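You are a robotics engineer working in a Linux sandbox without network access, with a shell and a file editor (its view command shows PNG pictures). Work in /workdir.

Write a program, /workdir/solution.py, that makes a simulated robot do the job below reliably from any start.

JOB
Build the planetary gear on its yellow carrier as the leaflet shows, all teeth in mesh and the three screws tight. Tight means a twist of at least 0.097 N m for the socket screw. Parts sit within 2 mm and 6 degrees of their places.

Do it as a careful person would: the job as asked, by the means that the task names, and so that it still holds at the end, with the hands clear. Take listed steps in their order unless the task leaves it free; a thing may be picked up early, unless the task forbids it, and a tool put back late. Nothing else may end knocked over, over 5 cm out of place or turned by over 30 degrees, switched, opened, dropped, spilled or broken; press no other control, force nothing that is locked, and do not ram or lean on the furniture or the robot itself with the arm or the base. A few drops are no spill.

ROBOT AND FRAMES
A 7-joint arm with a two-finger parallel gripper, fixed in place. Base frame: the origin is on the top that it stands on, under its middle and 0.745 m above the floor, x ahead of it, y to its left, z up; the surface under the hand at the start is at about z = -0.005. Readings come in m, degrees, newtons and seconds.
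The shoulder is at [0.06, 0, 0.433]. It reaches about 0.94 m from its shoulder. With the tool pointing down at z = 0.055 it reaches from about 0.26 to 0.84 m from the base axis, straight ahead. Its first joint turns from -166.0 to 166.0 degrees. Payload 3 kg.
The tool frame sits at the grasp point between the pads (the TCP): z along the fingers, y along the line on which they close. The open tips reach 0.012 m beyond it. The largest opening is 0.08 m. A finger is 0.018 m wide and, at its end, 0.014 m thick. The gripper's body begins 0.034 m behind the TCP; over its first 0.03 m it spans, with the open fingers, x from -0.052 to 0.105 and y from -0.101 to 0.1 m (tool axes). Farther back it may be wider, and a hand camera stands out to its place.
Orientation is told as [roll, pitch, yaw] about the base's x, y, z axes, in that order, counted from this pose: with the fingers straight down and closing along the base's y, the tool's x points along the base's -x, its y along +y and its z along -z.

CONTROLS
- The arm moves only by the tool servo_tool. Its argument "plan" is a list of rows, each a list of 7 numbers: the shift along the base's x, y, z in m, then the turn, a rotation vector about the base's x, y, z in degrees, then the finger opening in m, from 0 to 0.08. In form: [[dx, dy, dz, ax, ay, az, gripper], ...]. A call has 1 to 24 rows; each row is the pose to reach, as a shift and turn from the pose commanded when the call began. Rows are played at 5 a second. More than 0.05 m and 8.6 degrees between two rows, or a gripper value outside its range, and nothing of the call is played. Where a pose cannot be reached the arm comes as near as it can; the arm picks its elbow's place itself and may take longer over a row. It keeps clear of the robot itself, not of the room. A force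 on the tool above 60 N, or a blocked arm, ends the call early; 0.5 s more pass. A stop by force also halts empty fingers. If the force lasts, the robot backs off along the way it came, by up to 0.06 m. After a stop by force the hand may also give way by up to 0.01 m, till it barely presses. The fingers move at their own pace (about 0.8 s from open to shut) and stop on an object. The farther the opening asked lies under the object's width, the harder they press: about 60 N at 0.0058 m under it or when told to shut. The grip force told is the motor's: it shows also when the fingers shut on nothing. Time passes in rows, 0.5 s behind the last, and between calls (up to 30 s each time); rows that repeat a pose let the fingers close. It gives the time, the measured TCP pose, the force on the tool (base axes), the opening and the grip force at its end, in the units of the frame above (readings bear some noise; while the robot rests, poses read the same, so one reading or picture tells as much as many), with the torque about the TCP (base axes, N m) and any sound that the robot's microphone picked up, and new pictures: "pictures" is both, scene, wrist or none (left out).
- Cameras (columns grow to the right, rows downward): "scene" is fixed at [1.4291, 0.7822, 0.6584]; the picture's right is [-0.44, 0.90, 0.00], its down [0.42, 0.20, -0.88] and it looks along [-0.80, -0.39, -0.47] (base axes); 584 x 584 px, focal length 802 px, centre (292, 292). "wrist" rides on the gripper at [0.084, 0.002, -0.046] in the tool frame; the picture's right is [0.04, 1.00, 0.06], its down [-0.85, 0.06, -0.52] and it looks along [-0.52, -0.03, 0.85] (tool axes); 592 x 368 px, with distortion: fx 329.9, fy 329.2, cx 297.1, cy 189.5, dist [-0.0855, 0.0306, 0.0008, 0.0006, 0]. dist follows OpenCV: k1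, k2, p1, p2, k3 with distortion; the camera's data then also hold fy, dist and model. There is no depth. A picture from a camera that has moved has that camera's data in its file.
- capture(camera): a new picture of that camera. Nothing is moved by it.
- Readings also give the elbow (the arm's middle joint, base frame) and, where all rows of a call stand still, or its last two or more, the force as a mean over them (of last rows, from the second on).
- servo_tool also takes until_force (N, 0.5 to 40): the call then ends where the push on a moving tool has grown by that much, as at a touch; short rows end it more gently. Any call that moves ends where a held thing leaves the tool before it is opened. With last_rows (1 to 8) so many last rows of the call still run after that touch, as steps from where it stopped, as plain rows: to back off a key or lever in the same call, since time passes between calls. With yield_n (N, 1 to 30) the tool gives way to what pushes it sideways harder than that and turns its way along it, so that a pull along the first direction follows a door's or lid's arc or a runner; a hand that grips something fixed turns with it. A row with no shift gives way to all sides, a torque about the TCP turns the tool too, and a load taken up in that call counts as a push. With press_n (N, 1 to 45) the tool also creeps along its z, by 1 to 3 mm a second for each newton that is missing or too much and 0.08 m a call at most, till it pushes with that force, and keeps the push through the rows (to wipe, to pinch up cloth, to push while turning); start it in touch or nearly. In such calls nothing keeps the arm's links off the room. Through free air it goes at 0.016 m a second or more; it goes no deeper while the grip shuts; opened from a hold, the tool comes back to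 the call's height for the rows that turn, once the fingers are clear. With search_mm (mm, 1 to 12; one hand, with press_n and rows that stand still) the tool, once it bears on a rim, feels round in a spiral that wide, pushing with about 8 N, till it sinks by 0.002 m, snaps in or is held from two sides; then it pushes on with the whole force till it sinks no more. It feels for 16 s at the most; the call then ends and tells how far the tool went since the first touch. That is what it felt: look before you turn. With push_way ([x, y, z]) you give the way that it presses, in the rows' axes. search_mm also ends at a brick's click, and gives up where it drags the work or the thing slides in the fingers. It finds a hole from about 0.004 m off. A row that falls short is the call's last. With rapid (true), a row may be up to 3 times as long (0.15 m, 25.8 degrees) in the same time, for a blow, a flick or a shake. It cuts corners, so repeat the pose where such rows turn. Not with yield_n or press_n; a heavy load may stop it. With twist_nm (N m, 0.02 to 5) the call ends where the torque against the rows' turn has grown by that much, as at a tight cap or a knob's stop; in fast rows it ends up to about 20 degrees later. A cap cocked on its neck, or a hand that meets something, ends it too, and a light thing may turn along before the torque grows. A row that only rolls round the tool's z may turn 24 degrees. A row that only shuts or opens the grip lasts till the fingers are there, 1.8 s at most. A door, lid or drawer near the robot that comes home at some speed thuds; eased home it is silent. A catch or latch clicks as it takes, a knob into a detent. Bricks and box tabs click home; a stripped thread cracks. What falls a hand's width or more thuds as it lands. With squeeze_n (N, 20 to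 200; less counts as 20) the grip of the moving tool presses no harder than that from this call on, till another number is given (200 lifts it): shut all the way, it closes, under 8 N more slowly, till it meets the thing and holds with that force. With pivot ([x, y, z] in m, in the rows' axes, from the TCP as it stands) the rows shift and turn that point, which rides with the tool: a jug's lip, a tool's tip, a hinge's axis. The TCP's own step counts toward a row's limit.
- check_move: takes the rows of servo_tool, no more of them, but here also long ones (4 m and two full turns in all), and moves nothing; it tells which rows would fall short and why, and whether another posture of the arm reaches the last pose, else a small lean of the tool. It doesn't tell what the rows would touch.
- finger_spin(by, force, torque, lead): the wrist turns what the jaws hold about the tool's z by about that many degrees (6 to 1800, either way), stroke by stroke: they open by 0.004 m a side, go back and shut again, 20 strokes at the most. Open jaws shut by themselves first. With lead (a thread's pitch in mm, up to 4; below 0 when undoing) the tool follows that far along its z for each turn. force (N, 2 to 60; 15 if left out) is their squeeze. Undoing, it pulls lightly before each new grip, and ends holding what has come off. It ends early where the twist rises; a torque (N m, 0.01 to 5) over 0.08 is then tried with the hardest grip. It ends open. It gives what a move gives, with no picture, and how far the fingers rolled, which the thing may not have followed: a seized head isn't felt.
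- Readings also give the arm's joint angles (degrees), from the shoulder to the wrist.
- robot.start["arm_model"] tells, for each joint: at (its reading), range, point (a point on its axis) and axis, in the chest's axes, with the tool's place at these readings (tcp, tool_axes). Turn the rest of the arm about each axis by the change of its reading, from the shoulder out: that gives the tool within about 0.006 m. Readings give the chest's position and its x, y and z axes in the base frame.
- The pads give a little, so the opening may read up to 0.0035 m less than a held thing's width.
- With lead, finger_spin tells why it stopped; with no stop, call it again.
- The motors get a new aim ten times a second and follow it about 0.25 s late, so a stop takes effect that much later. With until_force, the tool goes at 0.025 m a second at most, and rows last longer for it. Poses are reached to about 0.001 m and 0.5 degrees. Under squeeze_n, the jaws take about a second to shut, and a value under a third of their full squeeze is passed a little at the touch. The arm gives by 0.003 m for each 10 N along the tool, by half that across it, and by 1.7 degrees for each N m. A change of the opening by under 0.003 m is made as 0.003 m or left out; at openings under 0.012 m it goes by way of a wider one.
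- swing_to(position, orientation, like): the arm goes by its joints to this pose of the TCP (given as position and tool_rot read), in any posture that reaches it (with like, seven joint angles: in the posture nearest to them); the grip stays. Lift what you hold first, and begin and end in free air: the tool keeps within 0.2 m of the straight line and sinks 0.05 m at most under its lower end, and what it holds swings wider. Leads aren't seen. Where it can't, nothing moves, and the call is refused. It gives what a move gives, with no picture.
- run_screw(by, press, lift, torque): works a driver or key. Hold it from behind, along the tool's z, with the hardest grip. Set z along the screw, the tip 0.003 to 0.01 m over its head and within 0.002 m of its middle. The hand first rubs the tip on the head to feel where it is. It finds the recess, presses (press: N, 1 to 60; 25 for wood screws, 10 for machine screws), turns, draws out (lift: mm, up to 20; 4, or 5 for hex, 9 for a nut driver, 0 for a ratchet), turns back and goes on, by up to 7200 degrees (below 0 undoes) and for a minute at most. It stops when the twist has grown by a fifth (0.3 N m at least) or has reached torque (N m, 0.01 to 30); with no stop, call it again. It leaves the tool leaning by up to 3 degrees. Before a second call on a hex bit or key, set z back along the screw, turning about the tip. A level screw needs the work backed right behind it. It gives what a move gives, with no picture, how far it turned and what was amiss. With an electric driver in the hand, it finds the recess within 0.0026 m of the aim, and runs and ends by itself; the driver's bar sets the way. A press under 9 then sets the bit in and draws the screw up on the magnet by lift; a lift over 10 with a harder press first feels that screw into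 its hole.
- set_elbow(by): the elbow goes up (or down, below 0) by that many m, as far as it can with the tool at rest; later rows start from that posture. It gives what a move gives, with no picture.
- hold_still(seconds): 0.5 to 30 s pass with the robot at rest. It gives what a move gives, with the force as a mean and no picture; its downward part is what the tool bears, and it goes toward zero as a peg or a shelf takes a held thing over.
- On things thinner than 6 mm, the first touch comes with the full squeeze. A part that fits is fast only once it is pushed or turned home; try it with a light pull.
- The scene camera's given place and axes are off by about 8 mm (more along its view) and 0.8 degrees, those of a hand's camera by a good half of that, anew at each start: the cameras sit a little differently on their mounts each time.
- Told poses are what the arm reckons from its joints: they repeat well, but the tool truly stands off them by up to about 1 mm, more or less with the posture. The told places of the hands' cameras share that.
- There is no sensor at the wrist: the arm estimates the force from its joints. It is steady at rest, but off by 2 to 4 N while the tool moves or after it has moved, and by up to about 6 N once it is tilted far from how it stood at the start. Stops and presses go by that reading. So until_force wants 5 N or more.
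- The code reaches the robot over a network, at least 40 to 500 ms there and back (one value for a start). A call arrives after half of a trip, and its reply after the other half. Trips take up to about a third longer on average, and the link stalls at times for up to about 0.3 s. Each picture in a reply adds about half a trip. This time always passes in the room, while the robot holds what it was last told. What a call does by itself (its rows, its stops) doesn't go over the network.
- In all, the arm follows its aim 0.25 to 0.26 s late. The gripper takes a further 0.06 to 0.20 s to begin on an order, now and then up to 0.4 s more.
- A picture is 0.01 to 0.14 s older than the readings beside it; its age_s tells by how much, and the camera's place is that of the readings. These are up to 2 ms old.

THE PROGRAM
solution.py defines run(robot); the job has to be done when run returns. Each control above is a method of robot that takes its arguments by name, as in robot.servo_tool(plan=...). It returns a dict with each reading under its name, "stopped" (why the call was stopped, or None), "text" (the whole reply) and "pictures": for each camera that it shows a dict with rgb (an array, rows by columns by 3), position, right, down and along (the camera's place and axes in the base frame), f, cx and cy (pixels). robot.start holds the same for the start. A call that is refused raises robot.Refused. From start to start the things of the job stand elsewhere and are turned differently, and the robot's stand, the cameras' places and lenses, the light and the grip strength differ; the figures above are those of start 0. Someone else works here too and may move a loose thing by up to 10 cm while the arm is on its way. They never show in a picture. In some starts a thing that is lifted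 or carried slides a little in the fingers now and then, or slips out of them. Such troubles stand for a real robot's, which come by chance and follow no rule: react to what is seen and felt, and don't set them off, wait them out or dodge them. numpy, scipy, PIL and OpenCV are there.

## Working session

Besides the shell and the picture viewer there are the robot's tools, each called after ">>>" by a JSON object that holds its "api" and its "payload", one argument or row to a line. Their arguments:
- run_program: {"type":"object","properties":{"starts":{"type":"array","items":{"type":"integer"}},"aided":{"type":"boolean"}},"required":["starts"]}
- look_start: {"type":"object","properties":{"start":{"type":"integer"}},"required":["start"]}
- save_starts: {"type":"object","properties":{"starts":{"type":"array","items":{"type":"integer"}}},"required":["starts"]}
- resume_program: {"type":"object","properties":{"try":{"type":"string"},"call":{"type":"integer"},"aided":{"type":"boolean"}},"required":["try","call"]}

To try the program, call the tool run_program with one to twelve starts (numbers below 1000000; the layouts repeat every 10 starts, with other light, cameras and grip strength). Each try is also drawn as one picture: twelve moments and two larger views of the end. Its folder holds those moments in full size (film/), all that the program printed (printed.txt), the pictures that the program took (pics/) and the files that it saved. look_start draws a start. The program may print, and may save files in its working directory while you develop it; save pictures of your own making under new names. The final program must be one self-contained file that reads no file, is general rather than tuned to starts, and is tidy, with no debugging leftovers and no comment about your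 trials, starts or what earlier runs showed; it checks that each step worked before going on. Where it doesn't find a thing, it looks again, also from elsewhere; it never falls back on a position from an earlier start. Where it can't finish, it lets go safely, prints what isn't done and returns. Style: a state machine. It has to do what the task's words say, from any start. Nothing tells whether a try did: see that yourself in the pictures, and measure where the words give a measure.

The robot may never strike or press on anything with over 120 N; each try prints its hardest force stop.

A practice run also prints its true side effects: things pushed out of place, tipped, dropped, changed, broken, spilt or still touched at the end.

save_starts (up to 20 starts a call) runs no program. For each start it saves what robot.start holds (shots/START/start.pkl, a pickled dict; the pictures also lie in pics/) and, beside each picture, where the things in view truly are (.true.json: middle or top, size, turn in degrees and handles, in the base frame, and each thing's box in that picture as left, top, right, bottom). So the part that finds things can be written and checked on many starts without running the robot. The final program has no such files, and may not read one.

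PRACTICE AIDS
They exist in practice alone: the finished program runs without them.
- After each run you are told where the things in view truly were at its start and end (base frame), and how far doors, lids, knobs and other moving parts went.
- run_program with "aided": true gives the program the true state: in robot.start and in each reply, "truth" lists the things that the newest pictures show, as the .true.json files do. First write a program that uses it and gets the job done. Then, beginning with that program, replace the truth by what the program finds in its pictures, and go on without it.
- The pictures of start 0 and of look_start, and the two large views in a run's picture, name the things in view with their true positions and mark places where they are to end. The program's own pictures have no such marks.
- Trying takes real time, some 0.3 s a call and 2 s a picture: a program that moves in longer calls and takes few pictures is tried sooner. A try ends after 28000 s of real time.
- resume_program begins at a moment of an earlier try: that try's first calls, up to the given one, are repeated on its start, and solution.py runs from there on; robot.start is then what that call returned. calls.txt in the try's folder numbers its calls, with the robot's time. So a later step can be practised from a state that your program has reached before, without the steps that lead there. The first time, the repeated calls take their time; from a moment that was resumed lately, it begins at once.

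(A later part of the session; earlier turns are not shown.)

```bash
cd /workdir && python3 dev/sm.py 027
```

```text
## 027_start40 Not done, because a move ended early (stopped in row 8: the arm was blocked; the commanded pose is now the measured one): 1 x needle bearing not fitte
[273]bearing2 z4.0,a0.2,s0.2 !!279 the needle bearing is not where it was !296 go stopped in row 8: the arm was blocked (forearm on something outside); {'the forearm leant on so !!296 a move ended early (stopped in row 8: the arm was blocked (forearm on something outside); the commande !298 go {'hardest press of base, trunk or arm so far': '59 N'} !299 let_go {'hardest press of base, trunk or arm so far': '59 N'} !301 go {'hardest press of base, trunk or arm so far': '59 N'} !304 go {'hardest press of base, trunk or arm so far': '59 N'} !307 go {'hardest press of base, trunk or arm so far': '59 N'} !310 go {'hardest press of base, trunk or arm so far': '59 N'} !313 go stopped in row 8: the arm was blocked (forearm on something outside); {'the forearm leant on so !!313 a move ended early (stopped in row 8: the arm was blocked (forearm on something outside); the commande !315 go {'the forearm leant on something, up to 52 N': '', 'hardest press of base, trunk or arm so far' sync6.0 !316 go {'the forearm leant on something, up to 10 N': '', 'hardest press of base, trunk or arm so far' !317 let_go {'the forearm leant on something, up to 11 N': '', 'hardest press of base, trunk or arm so  !319 go {'the forearm leant on something, up to 11 N': '', 'hardest press of base, trunk or arm so far' !322 go {'hardest press of base, trunk or arm so far': '73 N'} !325 go {'hardest press of base, trunk or arm so far': '73 N'} !328 go {'hardest press of base, trunk or arm so far': '73 N'} !331 go stopped in row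 8: the arm was blocked (forearm on something outside); {'the forearm leant on so !!331 a move ended early (stopped in row 8: the arm was blocked (forearm on something outside); the commande !333 go {'hardest press of base, trunk or arm so far': '73 N'} !334 let_go {'hardest press of base, trunk or arm so far': '73 N'} !336 go {'hardest press of base, trunk or arm so far': '73 N'} !339 go {'hardest press of base, trunk or arm so far': '73 N'} !342 go {'hardest press of base, trunk or arm so far': '73 N'} !345 go {'hardest press of base, trunk or arm so far': '73 N'} !348 go stopped in row 8: the arm was blocked (forearm on something outside); {'the forearm leant on so !!348 a move ended early (stopped in row 8: the arm was blocked (forearm on something outside); the commande !350 go {'hardest press of base, trunk or arm so far': '73 N'} !351 let_go {'hardest press of base, trunk or arm so far': '73 N'} !353 go {'hardest press of base, trunk or arm so far': '73 N'} !356 go {'hardest press of base, trunk or arm so far': '73 N'} !359 go {'hardest press of base, trunk or arm so far': '73 N'} !362 go {'hardest press of base, trunk or arm so far': '73 N'} !365 go stopped in row 8: the arm was blocked (forearm on something outside); {'the forearm leant on so !!365 a move ended early (stopped in row 8: the arm was blocked (forearm on something outside); the commande !367 go {'hardest press of base, trunk or arm so far': '115 N'} !368 let_go {'hardest press of base, trunk or arm so far': '115 N'} !370 go {'hardest press of base, trunk or arm so far': '115 N'} !373 go {'hardest press of base, trunk or arm so far': '115 N'} !376 go {'hardest press of base, trunk or arm so far': '115 N'} !379 go {'hardest press of base, trunk or arm so far': '115 N'} !382 go stopped in row 8: the arm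 was blocked; the commanded pose is now the m {'the forearm leant on s !!382 a move ended early (stopped in row 8: the arm was blocked; the commanded pose is now the measured one) !384 go {'hardest press of base, trunk or arm so far': '115 N'} !385 let_go {'hardest press of base, trunk or arm so far': '115 N'}
## 027_start41 
[439]ring0 p44 i8.2 car(-0.2,-3.0,-0.9) seat0.3,0.1,-0.1 | [550]collar2 p-12 !561 go stopped in row 5: the held thing left the tool; the commanded pose is {} !!561 a move ended early (stopped in row 5: the held thing left the tool; the commanded pose is now the meas swing | [604]collar2 p32 nocar i0.6 seat0.3 | [640]keeper0 i0.7 !670 probe stopped in row 17: the force on the tool passed its limit at 60 N (the {} seat1.4 | [672]screw0 p38 nocar i3.3 i1.2 k1.2 p6.1 p0.2 [before 0.5 0.5 0.5 0 0 x 0.5 end] | [787]screw1 z4.4,a1.0,s0.8 p38 nocar i0.9 k1.4 p6.1 p0.3 [before 0 0 0 0 0 0 end] | [894]screw2 z3.1,a1.0,s0.8 p44 nocar i-0.2 k1.4 p6.0 p-0.0 [before 0 0 0 0 0 0 end]
## 027_start42 
[405]sun0 swing p24 i-1.6 seat-0.5 | [454]ring0 p44 i8.0 seat-0.1,-0.2,-0.2 | [636]screw0 p32 nocar i-0.8 k1.1 p5.1 p0.3 p0.2 [before 0.5 0 0 0 0 x x x 0 end] | [767]screw1 swing p44 nocar i-0.0 k0.9 p5.5 p0.1 [before 0 0 0 0.5 0 x 0.5 end] | [894]screw2 p38 nocar i-0.8 k1.0 p5.5 p-0.3 [before 0 0 0 0 0 0 end]
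## 027_start43 
[438]ring0 p6 i11.6 seat0.5,0.3,0.4 | [482]collar0 p38 nocar i-0.1 seat0.6 | [518]collar1 p50 !526 probe {'out of reach, approached as far as the arm can': "row 24 (row 24: the arm would meet the r !!526 a pose is out of reach swing | [638]keeper0 z-8.2,a1.0,s1.0 !!644 the keeper plate is not where it was | [674]keeper0 z-9.0,a1.0,s0.9 i1.2 seat1.6 | [706]screw0 p32 nocar i-0.3 k1.6 p5.4 p-0.1 [before 0 0 0 0 0 x 0 end] | [818]screw1 z-0.4,a1.0,s0.5 p44 swing i-1.5 k1.7 p5.5 p-0.2 [before 0 0.5 0 0 0 x x 0 end] | [951]screw2 p50 swing swing swing nocar i-0.9 k1.8 p5.3 p-0.3 [before 0 -0.5 0 -0.5 0 x -0.5 end]
## 027_start44 
[108]washer0 i2.0 seat1.5 | [436]ring0 p6 i11.2 seat1.4,1.2,1.0 | [579]keeper0 i0.7 seat1.8 | [611]screw0 p44 nocar i1.7 k2.0 p6.0 p0.3 [before 0 0 0 0 0 x x 0 end] | [731]screw1 p38 nocar i-0.2 k1.9 p5.7 p0.1 [before 0 0 -0.5 0 0 x x x x 0 end] | [862]screw2 p44 swing nocar i1.7 k2.1 p5.7 p-0.1 [before 0 0 0 0 0 x 0 end]
## 027_start45 
[78]button0 p6 i2.1 seat-0.0 | [144]washer1 i34.5 i1.0 seat0.2 | [244]bearing1 i28.4 i-0.3 seat0.3 | [279]bearing2 i13.7 i13.9 i13.9 i14.1 i14.3 searched(-2.7,-2.7,13.8) searched(-1.9,-2.2,7.7) seat0.3 | [318]planet0 !332 go stopped in row 4: the held thing left the tool; the commanded pose is {'heard': 'thud'} !!332 a move ended early (stopped in row 4: the held thing left the tool; the commanded pose is now the meas | [508]ring0 z-0.4,a1.0,s0.5 p38 i5.3 seat0.2,0.4,0.3 | [618]collar2 p38 nocar i0.9 seat0.3 | [654]keeper0 i5.4 i3.1 i2.8 i2.6 i2.3 seat1.0 | [691]screw0 p24 nocar i2.0 i1.9 k1.6 p6.4 p-0.2 [before 0 0 0 0 0 x 0 end] | [807]screw1 p38 nocar i0.8 k1.5 p6.6 p0.1 [before 0 0 0 0 0 x x x 0.5 end] | [935]screw2 p44 nocar i1.8 k1.5 p6.4 p-0.2 [before 0 0 0 0 0 x 0 end]
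## 027_start46 
[105]washer0 i32.6 i32.2 i31.9 i31.4 i30.5 !!129 the thrust washer does not go in sync1.9 i0.6 seat0.9 | [189]washer2 z0.7,a0.3,s0.9 i1.1 seat0.9 | [222]bearing0 i30.2 i0.4 seat0.7 | [452]ring0 p12 i11.8 seat0.7,0.8,0.8 | [496]collar0 z0.8,a1.0,s0.3 !!502 the spacer collar is not where it was | [538]collar0 i4.8 i4.5 i4.2 i3.7 i2.7 seat0.9 | [614]collar2 swing swing p-12 i-0.0 seat1.0 | [673]keeper0 i1.5 seat1.5 | [705]screw0 z4.0,a0.9,s0.7 p-12 i1.3 k1.7 p6.1 p0.1 [before 0 0 0 0 0 x x 0 end] | [822]screw1 p32 nocar i1.2 k1.9 p6.1 p-0.2 [before 0 0 -0.5 0 0 0 end] | [930]screw2 z3.9,a1.0,s0.9 p24 i1.1 k1.7 p6.2 p0.1 [before 0 0 0.5 0 0 0 end]
## 027_start47 
[430]ring0 p44 i9.1 seat0.2,0.4,0.3 | [574]keeper0 p50 i1.3 sync1.9 seat3.1 !!606 the keeper plate is not in its seat swing | [644]keeper0 i1.5 !674 probe stopped in row 17: the force on the tool passed its limit at 60 N (the {} seat1.3 | [676]screw0 z4.1,a0.8,s0.8 i1.0 k1.6 p6.2 p-0.0 [before 0 0 0 0 0 0 end] | [780]screw1 z3.7,a0.8,s0.8 i0.7 k1.5 p6.3 p-0.0 [before -0.5 -0.5 -0.5 -0.5 -0.5 x x -0.5 end]
## 027_start48 
[300]planet0 !312 go stopped in row 5: the held thing left the tool; the commanded pose is {} !!312 a move ended early (stopped in row 5: the held thing left the tool; the commanded pose is now the meas | [491]ring0 p32 i11.6 seat0.4,0.5,0.4 | [535]collar0 i10.9 i0.6 seat0.5 | [602]collar2 i10.5 i0.2 seat0.6 | [636]keeper0 i1.7 seat1.8 | [668]screw0 z3.9,a1.0,s0.5 i-0.0 k1.6 p5.1 p-0.1 [before 0 0 0 0 0 0 end] | [770]screw1 z3.7,a1.0,s0.6 p-6 i-0.2 k1.5 p5.2 p-0.1 [before 0 0 0 0 0 x x 0 end] | [884]screw2 z3.2,a1.0,s0.8 p38 nocar i-1.0 k1.5 p5.2 p0.1 [before 0 0 0 0 -0.5 0 end]
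## 027_start49 
[138]washer1 i33.4 i32.7 i32.1 i32.0 i31.9 !!162 the thrust washer does not go in sync1.8 i33.4 i0.6 seat-0.2 | [190]washer2 i34.2 i0.9 seat-0.2 | [257]bearing1 i30.7 i0.9 seat-0.1 | [454]ring0 p-6 i10.9 seat-0.0,-0.0,-0.0 | [531]collar1 p32 nocar i0.4 seat-0.1 | [567]collar2 p32 nocar i0.7 seat0.1 | [636]screw0 swing swing p32 nocar i0.5 k1.1 p4.6 p-0.0 [before 0 0 -0.5 0 0 0 end] | [745]screw1 swing p50 swing swing swing nocar i0.8 k1.0 p4.9 p-0.1 [before 0 0 0 0 0 0 end] | [881]screw2 p50 nocar i0.7 k1.1 p4.6 p-0.1 [before 0 0 0 -0.5 0 0 end]
```

```bash
cd /workdir && ls && wc -l src/*.py && cat build.sh && ls runs 2>/dev/null | tail -12
```

```text
build.sh
dev
mont.py
nv.sh
pics
runs
shots
solution.py
src
start0
v
  109 src/a_head.py
  144 src/b_view.py
  184 src/c_space.py
  140 src/d_carrier.py
  205 src/e_parts.py
   61 src/e_tleaf.py
  120 src/f_arm.py
  210 src/g_bench.py
  507 src/h_job.py
 1680 total
#!/bin/bash
# build.sh dev [extra files] | final
cd /workdir
if [ "$1" = final ]; then cat src/*.py | grep -v '^ *NOTE(\|^ *TRUE(' > solution.py
else shift; cat src/*.py "$@" dev/spy.py > solution.py; fi
python3 -c "import ast;ast.parse(open('solution.py').read())"; wc -l solution.py
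025_start34
026_start34
027_start40
027_start41
027_start42
027_start43
027_start44
027_start45
027_start46
027_start47
027_start48
027_start49
```

```bash
cd /workdir && cat src/a_head.py src/c_space.py src/f_arm.py
```

```text
"""Builds the planetary stage on its yellow carrier, in the order of the leaflet.

A pose is [x, y, z, yaw, pitch, roll] in metres and degrees in the base frame. Sizes of the
kit are nominal; they are multiplied by the scale that is measured on the carrier.
"""
from dataclasses import dataclass, field, replace

import cv2
import numpy as np
from scipy import ndimage
from scipy.optimize import least_squares
from scipy.spatial.transform import Rotation

MM = 0.001
UP = np.array([0.0, 0.0, 1.0])

# The robot.
SHOULDER = np.array([0.06, 0.0])
TOOL_DOWN = np.diag([-1.0, 1.0, -1.0])
TIP = 12 * MM
PAD_HALF = 8.5 * MM
WIDE_OPEN = 80 * MM
SURVEY_HEIGHT = 0.3
SWING_HEIGHT = 0.36
BENCH_GUESS = -5 * MM

# The carrier; heights count from its face.
CARRIER_HEIGHT = 20 * MM
CARRIER_RADIUS = 76.5 * MM
BOLT_CIRCLE = 70 * MM
BOLT_HOLE = 3.1 * MM
PIN_CIRCLE = 34 * MM
PIN_RADIUS = 6 * MM
PIN_HEIGHT = 36 * MM

# What else stands on the bench.
LEAFLET_SIZE = np.array([0.40, 0.30, 0.14])
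LEAFLET_SLOPE = 60.5
KEY_OFFSET, KEY_HEIGHT, KEY_HANDLE = 92, 110, (9, 30, 9)  # mm, from the middle screw
TALLEST_PART = 70 * MM

# Screwing; angles in degrees, twists in N m.
SCREW_HEAD = 6 * MM
SCREW_LEAD = 1 * MM
STROKE = 56
HARD_STROKES = (14, 20, 27, 35, 44)
TIGHT = 0.11


class Trouble(Exception):
    """A step did not work."""


def heading(degrees):
    """Level unit vectors at these angles."""
    angle = np.radians(degrees)
    return np.stack([np.cos(angle), np.sin(angle), np.zeros_like(angle)], axis=-1)


def bearing(vector):
    return np.degrees(np.arctan2(vector[..., 1], vector[..., 0]))


def wrap(degrees, period=360.0):
    return (degrees + period / 2) % period - period / 2


def apart(a, b):
    """Distance as seen from above."""
    return np.linalg.norm(np.asarray(a)[..., :2] - np.asarray(b)[..., :2], axis=-1)


def spokes(count):
    return heading(np.arange(count) * 360.0 / count)


def attitude(pose):
    return Rotation.from_euler("xyz", np.asarray(pose)[..., :2:-1], degrees=True)


def tool_axes(pose):
    """The tool's x, y and z as columns."""
    return attitude(pose).as_matrix() @ TOOL_DOWN


def shifted(pose, shift):
    moved = np.array(pose, dtype=float)
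    moved[..., :3] += shift
    return moved


def at_height(pose, height):
    return shifted(pose, UP * (height - pose[2]))


def backed_off(poses, distance):
    return shifted(poses, -tool_axes(poses)[..., 2] * distance)


def swung(points, angles, axis):
    """Points turned about an upright axis."""
    return axis + Rotation.from_rotvec(np.multiply.outer(angles, UP), degrees=True).apply(points - axis)


def turned(pose, angles, axis=None):
    """The pose turned by each of the angles about an upright axis, or about its own."""
    poses = pose + np.outer(angles, [0, 0, 0, 1, 0, 0])
    poses[:, :3] = swung(pose[:3], angles, pose[:3] if axis is None else axis)
    return poses


# ---------------------------------------------------------------------------- room to move

@dataclass
class Post:
    """An upright cylinder or tube that reaches down to the bench."""
    top: np.ndarray
    radius: float
    bore: float = -1.0

    def distance(self, points):
        out = np.hypot(points[..., 0] - self.top[0], points[..., 1] - self.top[1])
        side = np.maximum(out - self.radius, self.bore - out)
        over = points[..., 2] - self.top[2]
        return np.hypot(np.maximum(side, 0), np.maximum(over, 0)) + np.minimum(np.maximum(side, over), 0)


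@dataclass
class Box:
    centre: np.ndarray
    half: tuple
    axes: np.ndarray = field(default_factory=lambda: np.eye(3))

    def distance(self, points):
        out = np.abs((points - self.centre) @ self.axes) - self.half
        return np.linalg.norm(np.maximum(out, 0), axis=-1) + np.minimum(out.max(axis=-1), 0)

    def lattice(self):
        ticks = np.array(np.meshgrid(*[np.linspace(-1, 1, 11)] * 3)).reshape(3, -1).T
        return self.centre + ticks * self.half @ self.axes.T


ROBOT_BODY = [
    Box(np.array([-0.01, 0.045, 0.088]), (0.16, 0.175, 0.015)),
    Post(np.array([0.0, 0.0, 0.08]), 0.125),
    Post(np.array([*SHOULDER, 0.125]), 0.074),
    Post(np.array([*SHOULDER, 0.5]), 0.062),
    Box(np.array([*SHOULDER, 0.42]), (0.085, 0.085, 0.09)),
]


def prism(low, high, spacing):
    """Points on the skin of a body between two rectangles (x from, x to, y from, y to, z)."""
    low, high = np.array(low), np.array(high)
    sizes = (low[1] - low[0], low[3] - low[2], high[4] - low[4])
    u, v, w = np.meshgrid(*(np.linspace(0, 1, int(abs(size) / spacing) + 2) for size in sizes))
    skin = (u % 1 == 0) | (v % 1 == 0) | (w == 0)
    u, v, cut = u[skin], v[skin], low + w[skin][:, None] * (high - low)
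    return np.column_stack([cut[:, 0] + u * (cut[:, 1] - cut[:, 0]),
                            cut[:, 2] + v * (cut[:, 3] - cut[:, 2]), cut[:, 4]]) * MM


def finger_points(opening, side, spare=0.0, spacing=4.5):
    pad = opening / 2 / MM
    return prism((-9 - spare, 9 + spare, pad - spare, pad + 14 + spare, 12 + spare),
                 (-9.3 - spare, 9.3 + spare, pad - spare, pad + 28 + spare, -34), spacing) * (1, side, 1)


class Body:
    """The arm's kinematics and the hand's shape."""

    def __init__(self, start):
        model = start["arm_model"]
        chest, axes = np.array(start["chest position"]), np.array(start["chest axes"])
        self.rest = np.radians(model["at"])
        self.limits = np.radians(model["range"])
        self.joint_points = np.array(model["point"]) @ axes + chest
        self.joint_axes = np.array(model["axis"]) @ axes
        self.tcp = np.array(start["position"])
        self.tool = tool_axes(np.concatenate([self.tcp, start["tool_rot"][::-1]]))
        camera = View(start["pictures"]["wrist"])
        self.lens = (camera.place - self.tcp) @ self.tool
        self.lens_axes = self.tool.T @ camera.axes
        self.field = 0.95 * camera.middle / camera.focal
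        housing = prism((-16, 16, -16, 16, 4), (-16, 16, -16, 16, -30), 8) @ self.lens_axes.T + self.lens
        self.hand = np.concatenate([
            prism((-21, 21, -102, 102, -34), (-32, 32, -103, 103, -110), 9),
            prism((-52, -20, -18, 18, -46), (-52, -20, -18, 18, -90), 9),
            prism((-48, 48, -90, 60, -110), (-52, 52, -60, 60, -250), 25),
            np.linspace((0.03, 0, -0.095), housing.mean(axis=0), 8), housing])

    def forward(self, joints):
        """Joint points, joint axes, TCP and tool axes for rows of joint angles."""
        turn, shift = np.tile(np.eye(3), (len(joints), 1, 1)), np.zeros((len(joints), 3))
        points, axes = [], []
        for point, axis, angle in zip(self.joint_points, self.joint_axes, (joints - self.rest).T):
            points.append(turn @ point + shift)
            axes.append(turn @ axis)
            turn = turn @ Rotation.from_rotvec(angle[:, None] * axis).as_matrix()
            shift = points[-1] - turn @ point
        return np.stack(points, axis=1), np.stack(axes, axis=1), turn @ self.tcp + shift, turn @ self.tool

    def poses(self, joints):
        """The tool's poses for rows of joint angles in degrees."""
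        _, _, tcp, tool = self.forward(np.radians(joints))
        return np.hstack([tcp, Rotation.from_matrix(tool @ TOOL_DOWN).as_euler("xyz", degrees=True)[:, ::-1]])

    def solve(self, poses):
        """Joint angles (degrees) with the elbow up for rows of poses, and which of them are reached."""
        azimuth = bearing(poses[:, :2] - SHOULDER)
        joints = np.tile([0.0, 25, 0, 120, 0, 35, 0], (len(poses), 1))
        joints[:, 0], joints[:, 6] = azimuth, azimuth - poses[:, 3]
        joints, wanted = np.radians(joints), tool_axes(poses)
        low, high = self.limits[:, 0] + 0.03, self.limits[:, 1] - 0.03
        low[3] = np.radians(33)
        ease = np.array([1, 1, 0.5, 1, 1, 1, 1])
        for _ in range(25):
            points, axes, tcp, tool = self.forward(joints)
            twist = Rotation.from_matrix(wanted @ tool.transpose(0, 2, 1)).as_rotvec()
            miss = np.hstack([poses[:, :3] - tcp, 0.3 * twist])
            slopes = np.concatenate([np.cross(axes, tcp[:, None] - points), 0.3 * axes], axis=2) * ease[:, None]
            pull = np.linalg.solve(slopes.transpose(0, 2, 1) @ slopes + 2e-4 * np.eye(6), miss[..., None])
            change = (slopes @ pull)[..., 0] * ease
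            change /= np.maximum(1, np.abs(change).max(axis=1, keepdims=True) / 0.35)
            joints = np.clip(joints + change, low, high)
        return np.degrees(joints), np.linalg.norm(miss, axis=1) < 0.5 * MM

    def strain(self, poses, obstacles):
        """How awkward each pose is for the arm; infinite if it is out of reach or a link would touch."""
        joints, reached = self.solve(poses)
        points = self.forward(np.radians(joints))[0]
        forearm = np.linspace(points[:, 3], points[:, 5], 6, axis=1)
        for obstacle in obstacles:
            reached &= obstacle.distance(forearm).min(axis=1) > 0.055
        limits = np.degrees(self.limits)
        margin = np.minimum(joints - limits[:, 0], limits[:, 1] - joints)
        cost = (np.maximum(0, 1 - margin / 20) ** 2).sum(axis=1) + (joints[:, 2] / 60) ** 2
        cost += np.maximum(0, (55 - joints[:, 3]) / 20) ** 2 + (joints[:, 4] / 120) ** 2
        return np.where(reached, cost, np.inf)

    def clearance(self, poses, opening, obstacles, load=None, enough=0.03):
        """The least gap between the obstacles and the hand (with a load in tool axes) at each pose."""
        groups = [(finger_points(opening, 1), 0), (finger_points(opening, -1), 0), (self.hand, 2 * MM)]
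        if load is not None:
            groups.append((load, 0))
        axes = tool_axes(poses).transpose(0, 2, 1)
        gaps = np.full(len(poses), enough)
        for skin, spare in groups:
            for patch in np.array_split(skin, len(skin) // 150 + 1):
                middle = patch.mean(axis=0)
                size = np.linalg.norm(patch - middle, axis=1).max() + spare
                middles = middle @ axes + poses[:, :3]
                for obstacle in obstacles:
                    near = np.flatnonzero((obstacle.distance(middles) - size < gaps) & (gaps > -2 * MM))
                    if len(near):
                        points = patch @ axes[near] + poses[near, None, :3]
                        gaps[near] = np.minimum(gaps[near], obstacle.distance(points).min(axis=1) - spare)
        return gaps

    def sees(self, points, poses):
        """Whether all the points are in the picture, above the fingers, at each pose."""
        local = ((points - poses[:, None, :3]) @ tool_axes(poses) - self.lens) @ self.lens_axes
        place = local[..., :2] / local[..., 2:] / self.field
        return np.all((np.abs(place).max(axis=-1) < 1) & (place[..., 1] < 0.65), axis=1)

    def with_lens_at(self, place, poses):
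        """The poses shifted so that the hand's camera is at that place."""
        return shifted(poses, place - poses[..., :3] - tool_axes(poses) @ self.lens)

    def aimed_at(self, point, distance, poses):
        """The poses shifted so that the point lies in the middle of the picture."""
        return self.with_lens_at(point - tool_axes(poses) @ self.lens_axes[:, 2] * distance, poses)


def poses_at(point, yaws, pitches):
    """All these attitudes at one point, with the yaw in the range of the wrist."""
    middle = bearing(point[:2] - SHOULDER) + 45
    return np.array([[*point, middle + wrap(yaw - middle), pitch, 0.0] for pitch in pitches for yaw in yaws])


def line(start, goal):
    return np.linspace(start, goal, int(np.linalg.norm(goal[:3] - start[:3]) / 0.015) + 2)


def arc(start, goal, height):
    """Poses from one to another: up to a height, round the robot's column, and down."""
    ends = np.array([start, goal])
    count = int(max(apart(start, goal) / 0.015, np.abs(goal[3:] - start[3:]).max() / 8)) + 2
    level = np.linspace(start, goal, count)
    radii = np.linspace(*apart(ends, SHOULDER), count)
    level[:, :2] = SHOULDER + heading(np.linspace(*bearing(ends[:, :2] - SHOULDER), count))[:, :2] * radii[:, None]
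    level[:, 2] = np.maximum(level[:, 2], height)
    return np.vstack([line(start, level[0]), level[1:], line(level[-1], goal)])


# ---------------------------------------------------------------------------- the arm

class Arm:
    """Moves the tool through absolute poses and keeps track of the pose that is commanded."""

    def __init__(self, robot):
        self.robot = robot
        self.reading = robot.start
        joints = robot.start["joint angles"]
        self.pose = np.array([0, 0, 0, joints[0] + joints[2] - joints[4] - joints[6], 0, 0])
        self.pose = self.measured
        self.opening = min(robot.start["opening"], WIDE_OPEN)

    @property
    def measured(self):
        roll, pitch, yaw = self.reading["tool_rot"]
        return np.array([*self.reading["position"], self.pose[3] + wrap(yaw - self.pose[3]), pitch, roll])

    @property
    def joints(self):
        return np.array(self.reading["joint angles"])

    @property
    def width(self):
        return self.reading["opening"]

    def rows(self, poses, openings):
        turns = (attitude(poses) * attitude(self.pose).inv()).as_rotvec(degrees=True)
        return np.column_stack([poses[:, :3] - self.pose[:3], turns, np.broadcast_to(openings, len(poses))]).tolist()

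    def play(self, poses, openings=None, **options):
        """Plays one row for each pose; tells why the call ended early, if it did."""
        way = np.vstack([self.pose, poses])
        rows = self.rows(way[1:], self.opening if openings is None else openings)
        self.reading = self.robot.servo_tool(plan=rows, **options)
        self.pose, self.opening = way[-1], rows[-1][6]
        stopped, short = self.reading["stopped"], self.reading.get("out of reach, approached as far as the arm can")
        if stopped or short or "press_n" in options:
            way = np.linspace(way[:-1], way[1:], 50, axis=1).reshape(-1, 6)
            off = way - self.measured
            off[:, 3:] = wrap(off[:, 3:]) * MM
            self.pose = way[np.linalg.norm(off, axis=1).argmin()]
            if "row's line" not in (stopped or ""):
                self.pose = self.measured
        if short:
            raise Trouble("a pose is out of reach")
        return stopped

    def play_all(self, poses, **options):
        for batch in np.array_split(poses, (len(poses) - 1) // 24 + 1):
            stopped = self.play(batch, **options)
            if stopped:
                return stopped
        return None

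    def paced(self, way, speed):
        """One pose for each row of a move that starts and ends gently."""
        way = np.vstack([self.pose, way])
        turns = np.degrees((attitude(way[1:]) * attitude(way[:-1]).inv()).magnitude())
        lengths = np.linalg.norm(np.diff(way[:, :3], axis=0), axis=1)
        clock = np.append(0, np.cumsum(np.maximum(lengths / (0.2 * speed), turns / 8.2) + 1e-6))
        pace = np.ones(int(np.ceil(clock[-1] + 0.9)))
        pace[[0, -1]] = 0.55
        ticks = np.append(np.cumsum(pace) / pace.sum(), 1) * clock[-1]
        return np.column_stack([np.interp(ticks, clock, column) for column in way.T])

    def recentre(self, trust):
        """The commanded pose is not told and drifts; this draws it toward the pose that is measured."""
        self.pose = self.pose + trust * (self.measured - self.pose)

    def go(self, way, speed=0.2):
        """A move through free air."""
        for leg in (way, way[-1:]):
            stopped = self.play_all(self.paced(leg, speed))
            if stopped:
                raise Trouble(f"a move ended early ({stopped})")
            off = self.measured - self.pose
            if np.linalg.norm(off[:3]) < 1.3 * MM and np.abs(off[3:]).max() < 0.8:
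                self.recentre(0.3)
                return
            NOTE("sync", off * [1000, 1000, 1000, 1, 1, 1])
            self.pose = self.measured
        if np.linalg.norm(off[:3]) > 4 * MM:
            raise Trouble("a move fell short")

    def probe(self, poses, force=7):
        """Goes through poses until the tool touches something; tells whether it did."""
        return bool(self.play_all(poses, until_force=force))

    def feel(self, goal, force=7):
        """Probes along a straight line, very slowly toward its end."""
        length = max(np.linalg.norm(goal[:3] - self.pose[:3]), MM)
        left = np.append(np.arange(0, 9, 1.5), np.arange(9, 300, 3.2)) * MM
        return self.probe(goal + np.outer(left[left < length][::-1] / length, self.pose - goal), force)

    def jaws(self, opening):
        self.play([self.pose] * 3, opening)

    def shut(self, squeeze):
        self.play([self.pose] * 6, 0, squeeze_n=squeeze)

    def reaches(self, way):
        """Asks the robot whether it could go through these poses."""
        way = way[np.unique(np.linspace(0, len(way) - 1, 24).round().astype(int))]
        return not self.robot.check_move(plan=self.rows(way, self.opening)).get("would fall short")

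    def swing(self, goal, joints):
        """Goes by the joints into the posture nearest to these angles; tells whether the robot did."""
        turn = [goal[5], goal[4], wrap(goal[3])]
        try:
            self.reading = self.robot.swing_to(position=goal[:3].tolist(), orientation=turn, like=joints.tolist())
        except self.robot.Refused:
            return False
        self.pose = goal
        if self.reading["stopped"]:
            self.pose = self.measured
            raise Trouble("a swing was stopped")
        return True
```

```bash
cd /workdir && cat src/g_bench.py
```

```text
# ---------------------------------------------------------------------------- the work place

@dataclass(frozen=True)
class Hold:
    """How the hand stands to an upright part that it grips."""
    pitch: float
    twist: float  # the tool's yaw less the bearing of a tooth

    def poses(self, part, floor=-np.inf):
        """The poses that hold the part so, one for each tooth, with the tips above a floor."""
        count = part.kind.teeth[0] or 60
        poses = poses_at(part.top, part.turn + self.twist + np.arange(count) * 360 / count, [self.pitch])
        lean = np.radians(self.pitch)
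        tips = max(part.top[2] - part.kind.grip[1] * part.unit, floor)
        poses[:, 2] = tips + TIP * np.cos(lean) + PAD_HALF * abs(np.sin(lean))
        by_corner = self.pitch > 15
        poses[:, :3] += heading(poses[:, 3]) * (TIP * np.sin(lean) - PAD_HALF * np.cos(lean) * by_corner)
        if part.kind is RING:
            poses[:, :3] += heading(poses[:, 3] - self.twist) * (RING.radius - RING.grip[0] / 2) * part.unit
        return poses


class Bench:
    """What is known of the work place, and the ways to move and to look in it."""

    def __init__(self, robot):
        self.robot = robot
        self.arm = Arm(robot)
        self.body = Body(robot.start)
        self.mount = np.zeros(6)
        self.cast = np.zeros(3, dtype=np.float32)
        self.carrier = None
        self.leaflet = None
        self.key = []
        self.loose = []
        self.mistaken = []  # parts that were not there at a close look
        self.bare = []  # spots on the bench from which a part was taken
        self.fitted = []  # (kind, number of its pin)
        self.load = None  # the outline of the part in the hand, in tool axes

    @property
    def unit(self):
        return self.carrier.scale * MM

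    def seat(self, kind, number):
        """The part as it is to sit. Teeth mesh if every planet points a tooth away from the sun."""
        foot = self.carrier.centre if kind.central else self.carrier.pins()[number]
        turn = self.carrier.turn + 120 * number + (180 / RING.teeth[0] if kind is RING else 0)
        return Part(kind, foot + UP * (kind.seat + kind.height) * self.unit, self.unit, turn)

    def wanted(self, kind):
        return [number for number in range(kind.count) if (kind, number) not in self.fitted]

    def tall_things(self):
        return self.key + [self.leaflet] * bool(self.leaflet)

    def obstacles(self, without=None):
        things = ROBOT_BODY + self.tall_things()
        if self.carrier:
            centre, scale = self.carrier.centre, self.carrier.scale
            things += [Post(np.append(centre[:2], self.carrier.bench), 2.0), Post(centre, CARRIER_RADIUS * scale)]
            things += [Post(pin + UP * PIN_HEIGHT * scale, PIN_RADIUS * scale) for pin in self.carrier.pins()]
            parts = [self.seat(*place) for place in self.fitted] + self.loose
            things += [post for part in parts if part is not without for post in part.shape()]
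        return things

    def strain(self, poses):
        return self.body.strain(poses, self.tall_things())

    def gaps(self, poses):
        return self.body.clearance(poses, self.arm.width, self.obstacles(), self.load)

    def easiest(self, poses, cost, margin=0.012):
        """The pose with the least cost and strain among those that are free, or None."""
        cost = cost + self.strain(poses) + np.abs(poses[:, 3] - self.arm.pose[3]) / 300
        cost[self.gaps(poses) < margin] = np.inf
        return poses[cost.argmin()] if np.isfinite(cost.min()) else None

    def free_way(self, goal):
        """The lowest way to a pose that keeps clear of everything and that the arm can follow, or None."""
        start = self.arm.pose
        lowest = min(start[2], goal[2])
        if self.carrier and apart(start, goal) > 0.06:
            hang = TIP if self.load is None else max(TIP, -(self.load @ tool_axes(start)[2]).min())
            lowest = max(lowest, self.carrier.bench + TALLEST_PART + hang + 0.01)
        for height in np.arange(lowest, max(start[2], goal[2], SURVEY_HEIGHT) + 0.08, 0.02):
            way = arc(start, goal, height)
            gaps = self.gaps(way)
            needs = [gaps[end] + 0.15 * apart(way, way[end]) - 1.5 * MM for end in (0, -1)]
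            if np.all(gaps >= np.minimum(np.minimum(*needs), 0.02)) and self.arm.reaches(way):
                return way
        return None

    def leads_away(self, way, margin):
        """Whether a way keeps that far from things, or at least as far as where it begins."""
        gaps = self.gaps(way)
        return gaps.min() >= min(gaps[0] - 1.5 * MM, margin)

    def rise(self, height, speed):
        """Lifts the hand toward a height, as far as the arm reaches and the way is free."""
        start = self.arm.pose
        for top in np.arange(height, start[2], -0.025):
            way = line(start, at_height(start, top))
            if (self.gaps(way[:1])[0] < MM or self.leads_away(way, 3 * MM)) and self.arm.reaches(way):
                self.arm.go(way, speed)
                return

    def swing_toward(self, goal):
        """Brings the arm into an easy posture high over the bench; tells whether it could."""
        self.rise(SWING_HEIGHT, 0.15)
        azimuth = bearing(self.arm.pose[:2] - SHOULDER)
        outward = np.append(SHOULDER, SWING_HEIGHT) + 0.45 * heading(azimuth)
        poses = np.vstack([at_height(goal, max(goal[2], SWING_HEIGHT)),
                           poses_at(outward, [self.arm.pose[3], azimuth, azimuth + 90], [0])])
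        for pose, joints, reached in zip(poses, *self.body.solve(poses)):
            way = self.body.poses(np.linspace(self.arm.joints, joints, 40))
            NOTE("swing", self.arm.joints, joints, reached, self.gaps(way)[0], self.gaps(way).min())
            if reached and self.leads_away(way, 0.02) and self.arm.swing(pose, joints):
                return True
        return False

    def travel(self, goal):
        """Goes to a pose. The arm changes its posture where it has to, and after its wrist has flipped."""
        if apart(self.arm.pose, goal) > 0.15 and abs(self.arm.joints[4]) > 120:
            self.swing_toward(goal)
        for swings_left in (2, 1, 0):
            way = self.free_way(goal)
            if way is not None:
                self.arm.go(way, 0.22 if self.load is None else 0.16)
                return
            if not (swings_left and self.swing_toward(goal)):
                raise Trouble("no free way is found")

    def snap(self):
        """A picture from the hand, without the fingers and the leaflet."""
        view = View(self.robot.capture(camera="wrist")["pictures"]["wrist"])
        self.correct(view)
        pose = self.arm.measured
        for side in (1, -1):
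            view.blank(finger_points(self.arm.width, side, 1.5) @ tool_axes(pose).T + pose[:3])
        return view

    def correct(self, view):
        view.remount(self.mount)
        view.cast = self.cast
        if self.leaflet:
            view.blank(self.leaflet.lattice())
            view.blank(ROBOT_BODY[0].lattice())

    def look_down_at(self, spot, distance, lowest=-np.inf):
        """A picture of a spot from as steeply above as the arm allows, or None."""
        poses = self.body.aimed_at(spot, distance, poses_at(spot, range(0, 360, 15), range(0, 61, 10)))
        slant = np.degrees(np.arccos(-(tool_axes(poses) @ self.body.lens_axes[:, 2])[:, 2]))
        pose = self.easiest(poses, (slant / 20) ** 2 + np.where(poses[:, 2] < lowest, np.inf, 0), 0.025)
        if pose is None:
            return None
        self.travel(pose)
        return self.snap()

    def overview(self, turn, distance):
        """Pictures from high up, of the carrier and all round it."""
        centre = self.carrier.centre
        spots = centre + heading(bearing(centre[:2] - SHOULDER) + turn + 60 * np.arange(6)) * distance
        views = [self.look_down_at(spot, 0.42, SURVEY_HEIGHT) for spot in spots]
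        return [view for view in views if view]

    def take_stock(self, views, feet=()):
        """Finds the parts that are still to be fitted; tells whether all are there."""
        carrier, unit = self.carrier, self.unit
        self.loose = [part for part in self.loose
                      if apart(part.top, carrier.centre) < BOLT_CIRCLE and part not in self.mistaken]
        for kind in (RING, KEEPER, PLANET, BUTTON, COLLAR, SCREW, BEARING, WASHER, SUN):
            count, found = len(self.wanted(kind)) - sum(part.kind is kind for part in self.loose), []
            for foot in {kind.foot, *feet} if count else ():
                level = np.append(carrier.centre[:2], carrier.bench + foot * MM + kind.height * unit)
                found += search(views, kind, unit, level, 0.55)
            for score, top in sorted(found, key=lambda peak: -peak[0]):
                others = self.loose + [part for part in self.mistaken if part.kind is kind and score < 0.6]
                taken = [Post(carrier.centre, CARRIER_RADIUS * carrier.scale), *self.key]
                taken += [Post(part.top, part.kind.radius * unit) for part in others]
                ground = np.append(top[:2], carrier.bench)
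                if count and all(thing.distance(ground) > 0.3 * kind.radius * unit for thing in taken):
                    NOTE("stock", kind.name, top, round(score, 2))
                    self.loose.append(Part(kind, top, unit))
                    count -= 1
        return len(self.loose) == sum(len(self.wanted(kind)) for kind in ORDER)

    def sight_carrier(self, view, reach):
        """Takes the carrier's place from a picture; tells whether it shows there."""
        before, found = self.carrier, locate_carrier(view, self.carrier, reach)
        NOTE("carrier", reach, 0, found and ((found.centre - before.centre) / MM, found.turn - before.turn))
        if found:
            if apart(found.centre, before.centre) > 6 * MM or abs(found.turn - before.turn) > 4:
                found = with_pins_seen([view], found, covered=not self.wanted(KEEPER))
            self.carrier = replace(found, centre=at_height(found.centre, before.centre[2]))
        return bool(found)

    def look_at_carrier(self, pose):
        """Finds the carrier anew, with the hand turned as in that pose."""
        for slant, distance, side in ((34, 0.205, 0), (34, 0.205, 0.08), (34, 0.205, -0.08), (24, 0.22, 0), (30, 0.31, 0)):
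            lean = np.radians(slant - pose[4])
            lens = distance * (UP * np.cos(lean) - heading(pose[3]) * np.sin(lean)) + side * heading(pose[3] + 90)
            stand = self.easiest(self.body.with_lens_at(self.carrier.centre + lens, pose[None]), 0)
            if stand is not None:
                self.travel(stand)
                if self.sight_carrier(self.snap(), 0.02):
                    return
        raise Trouble("the carrier is not where it was")
```

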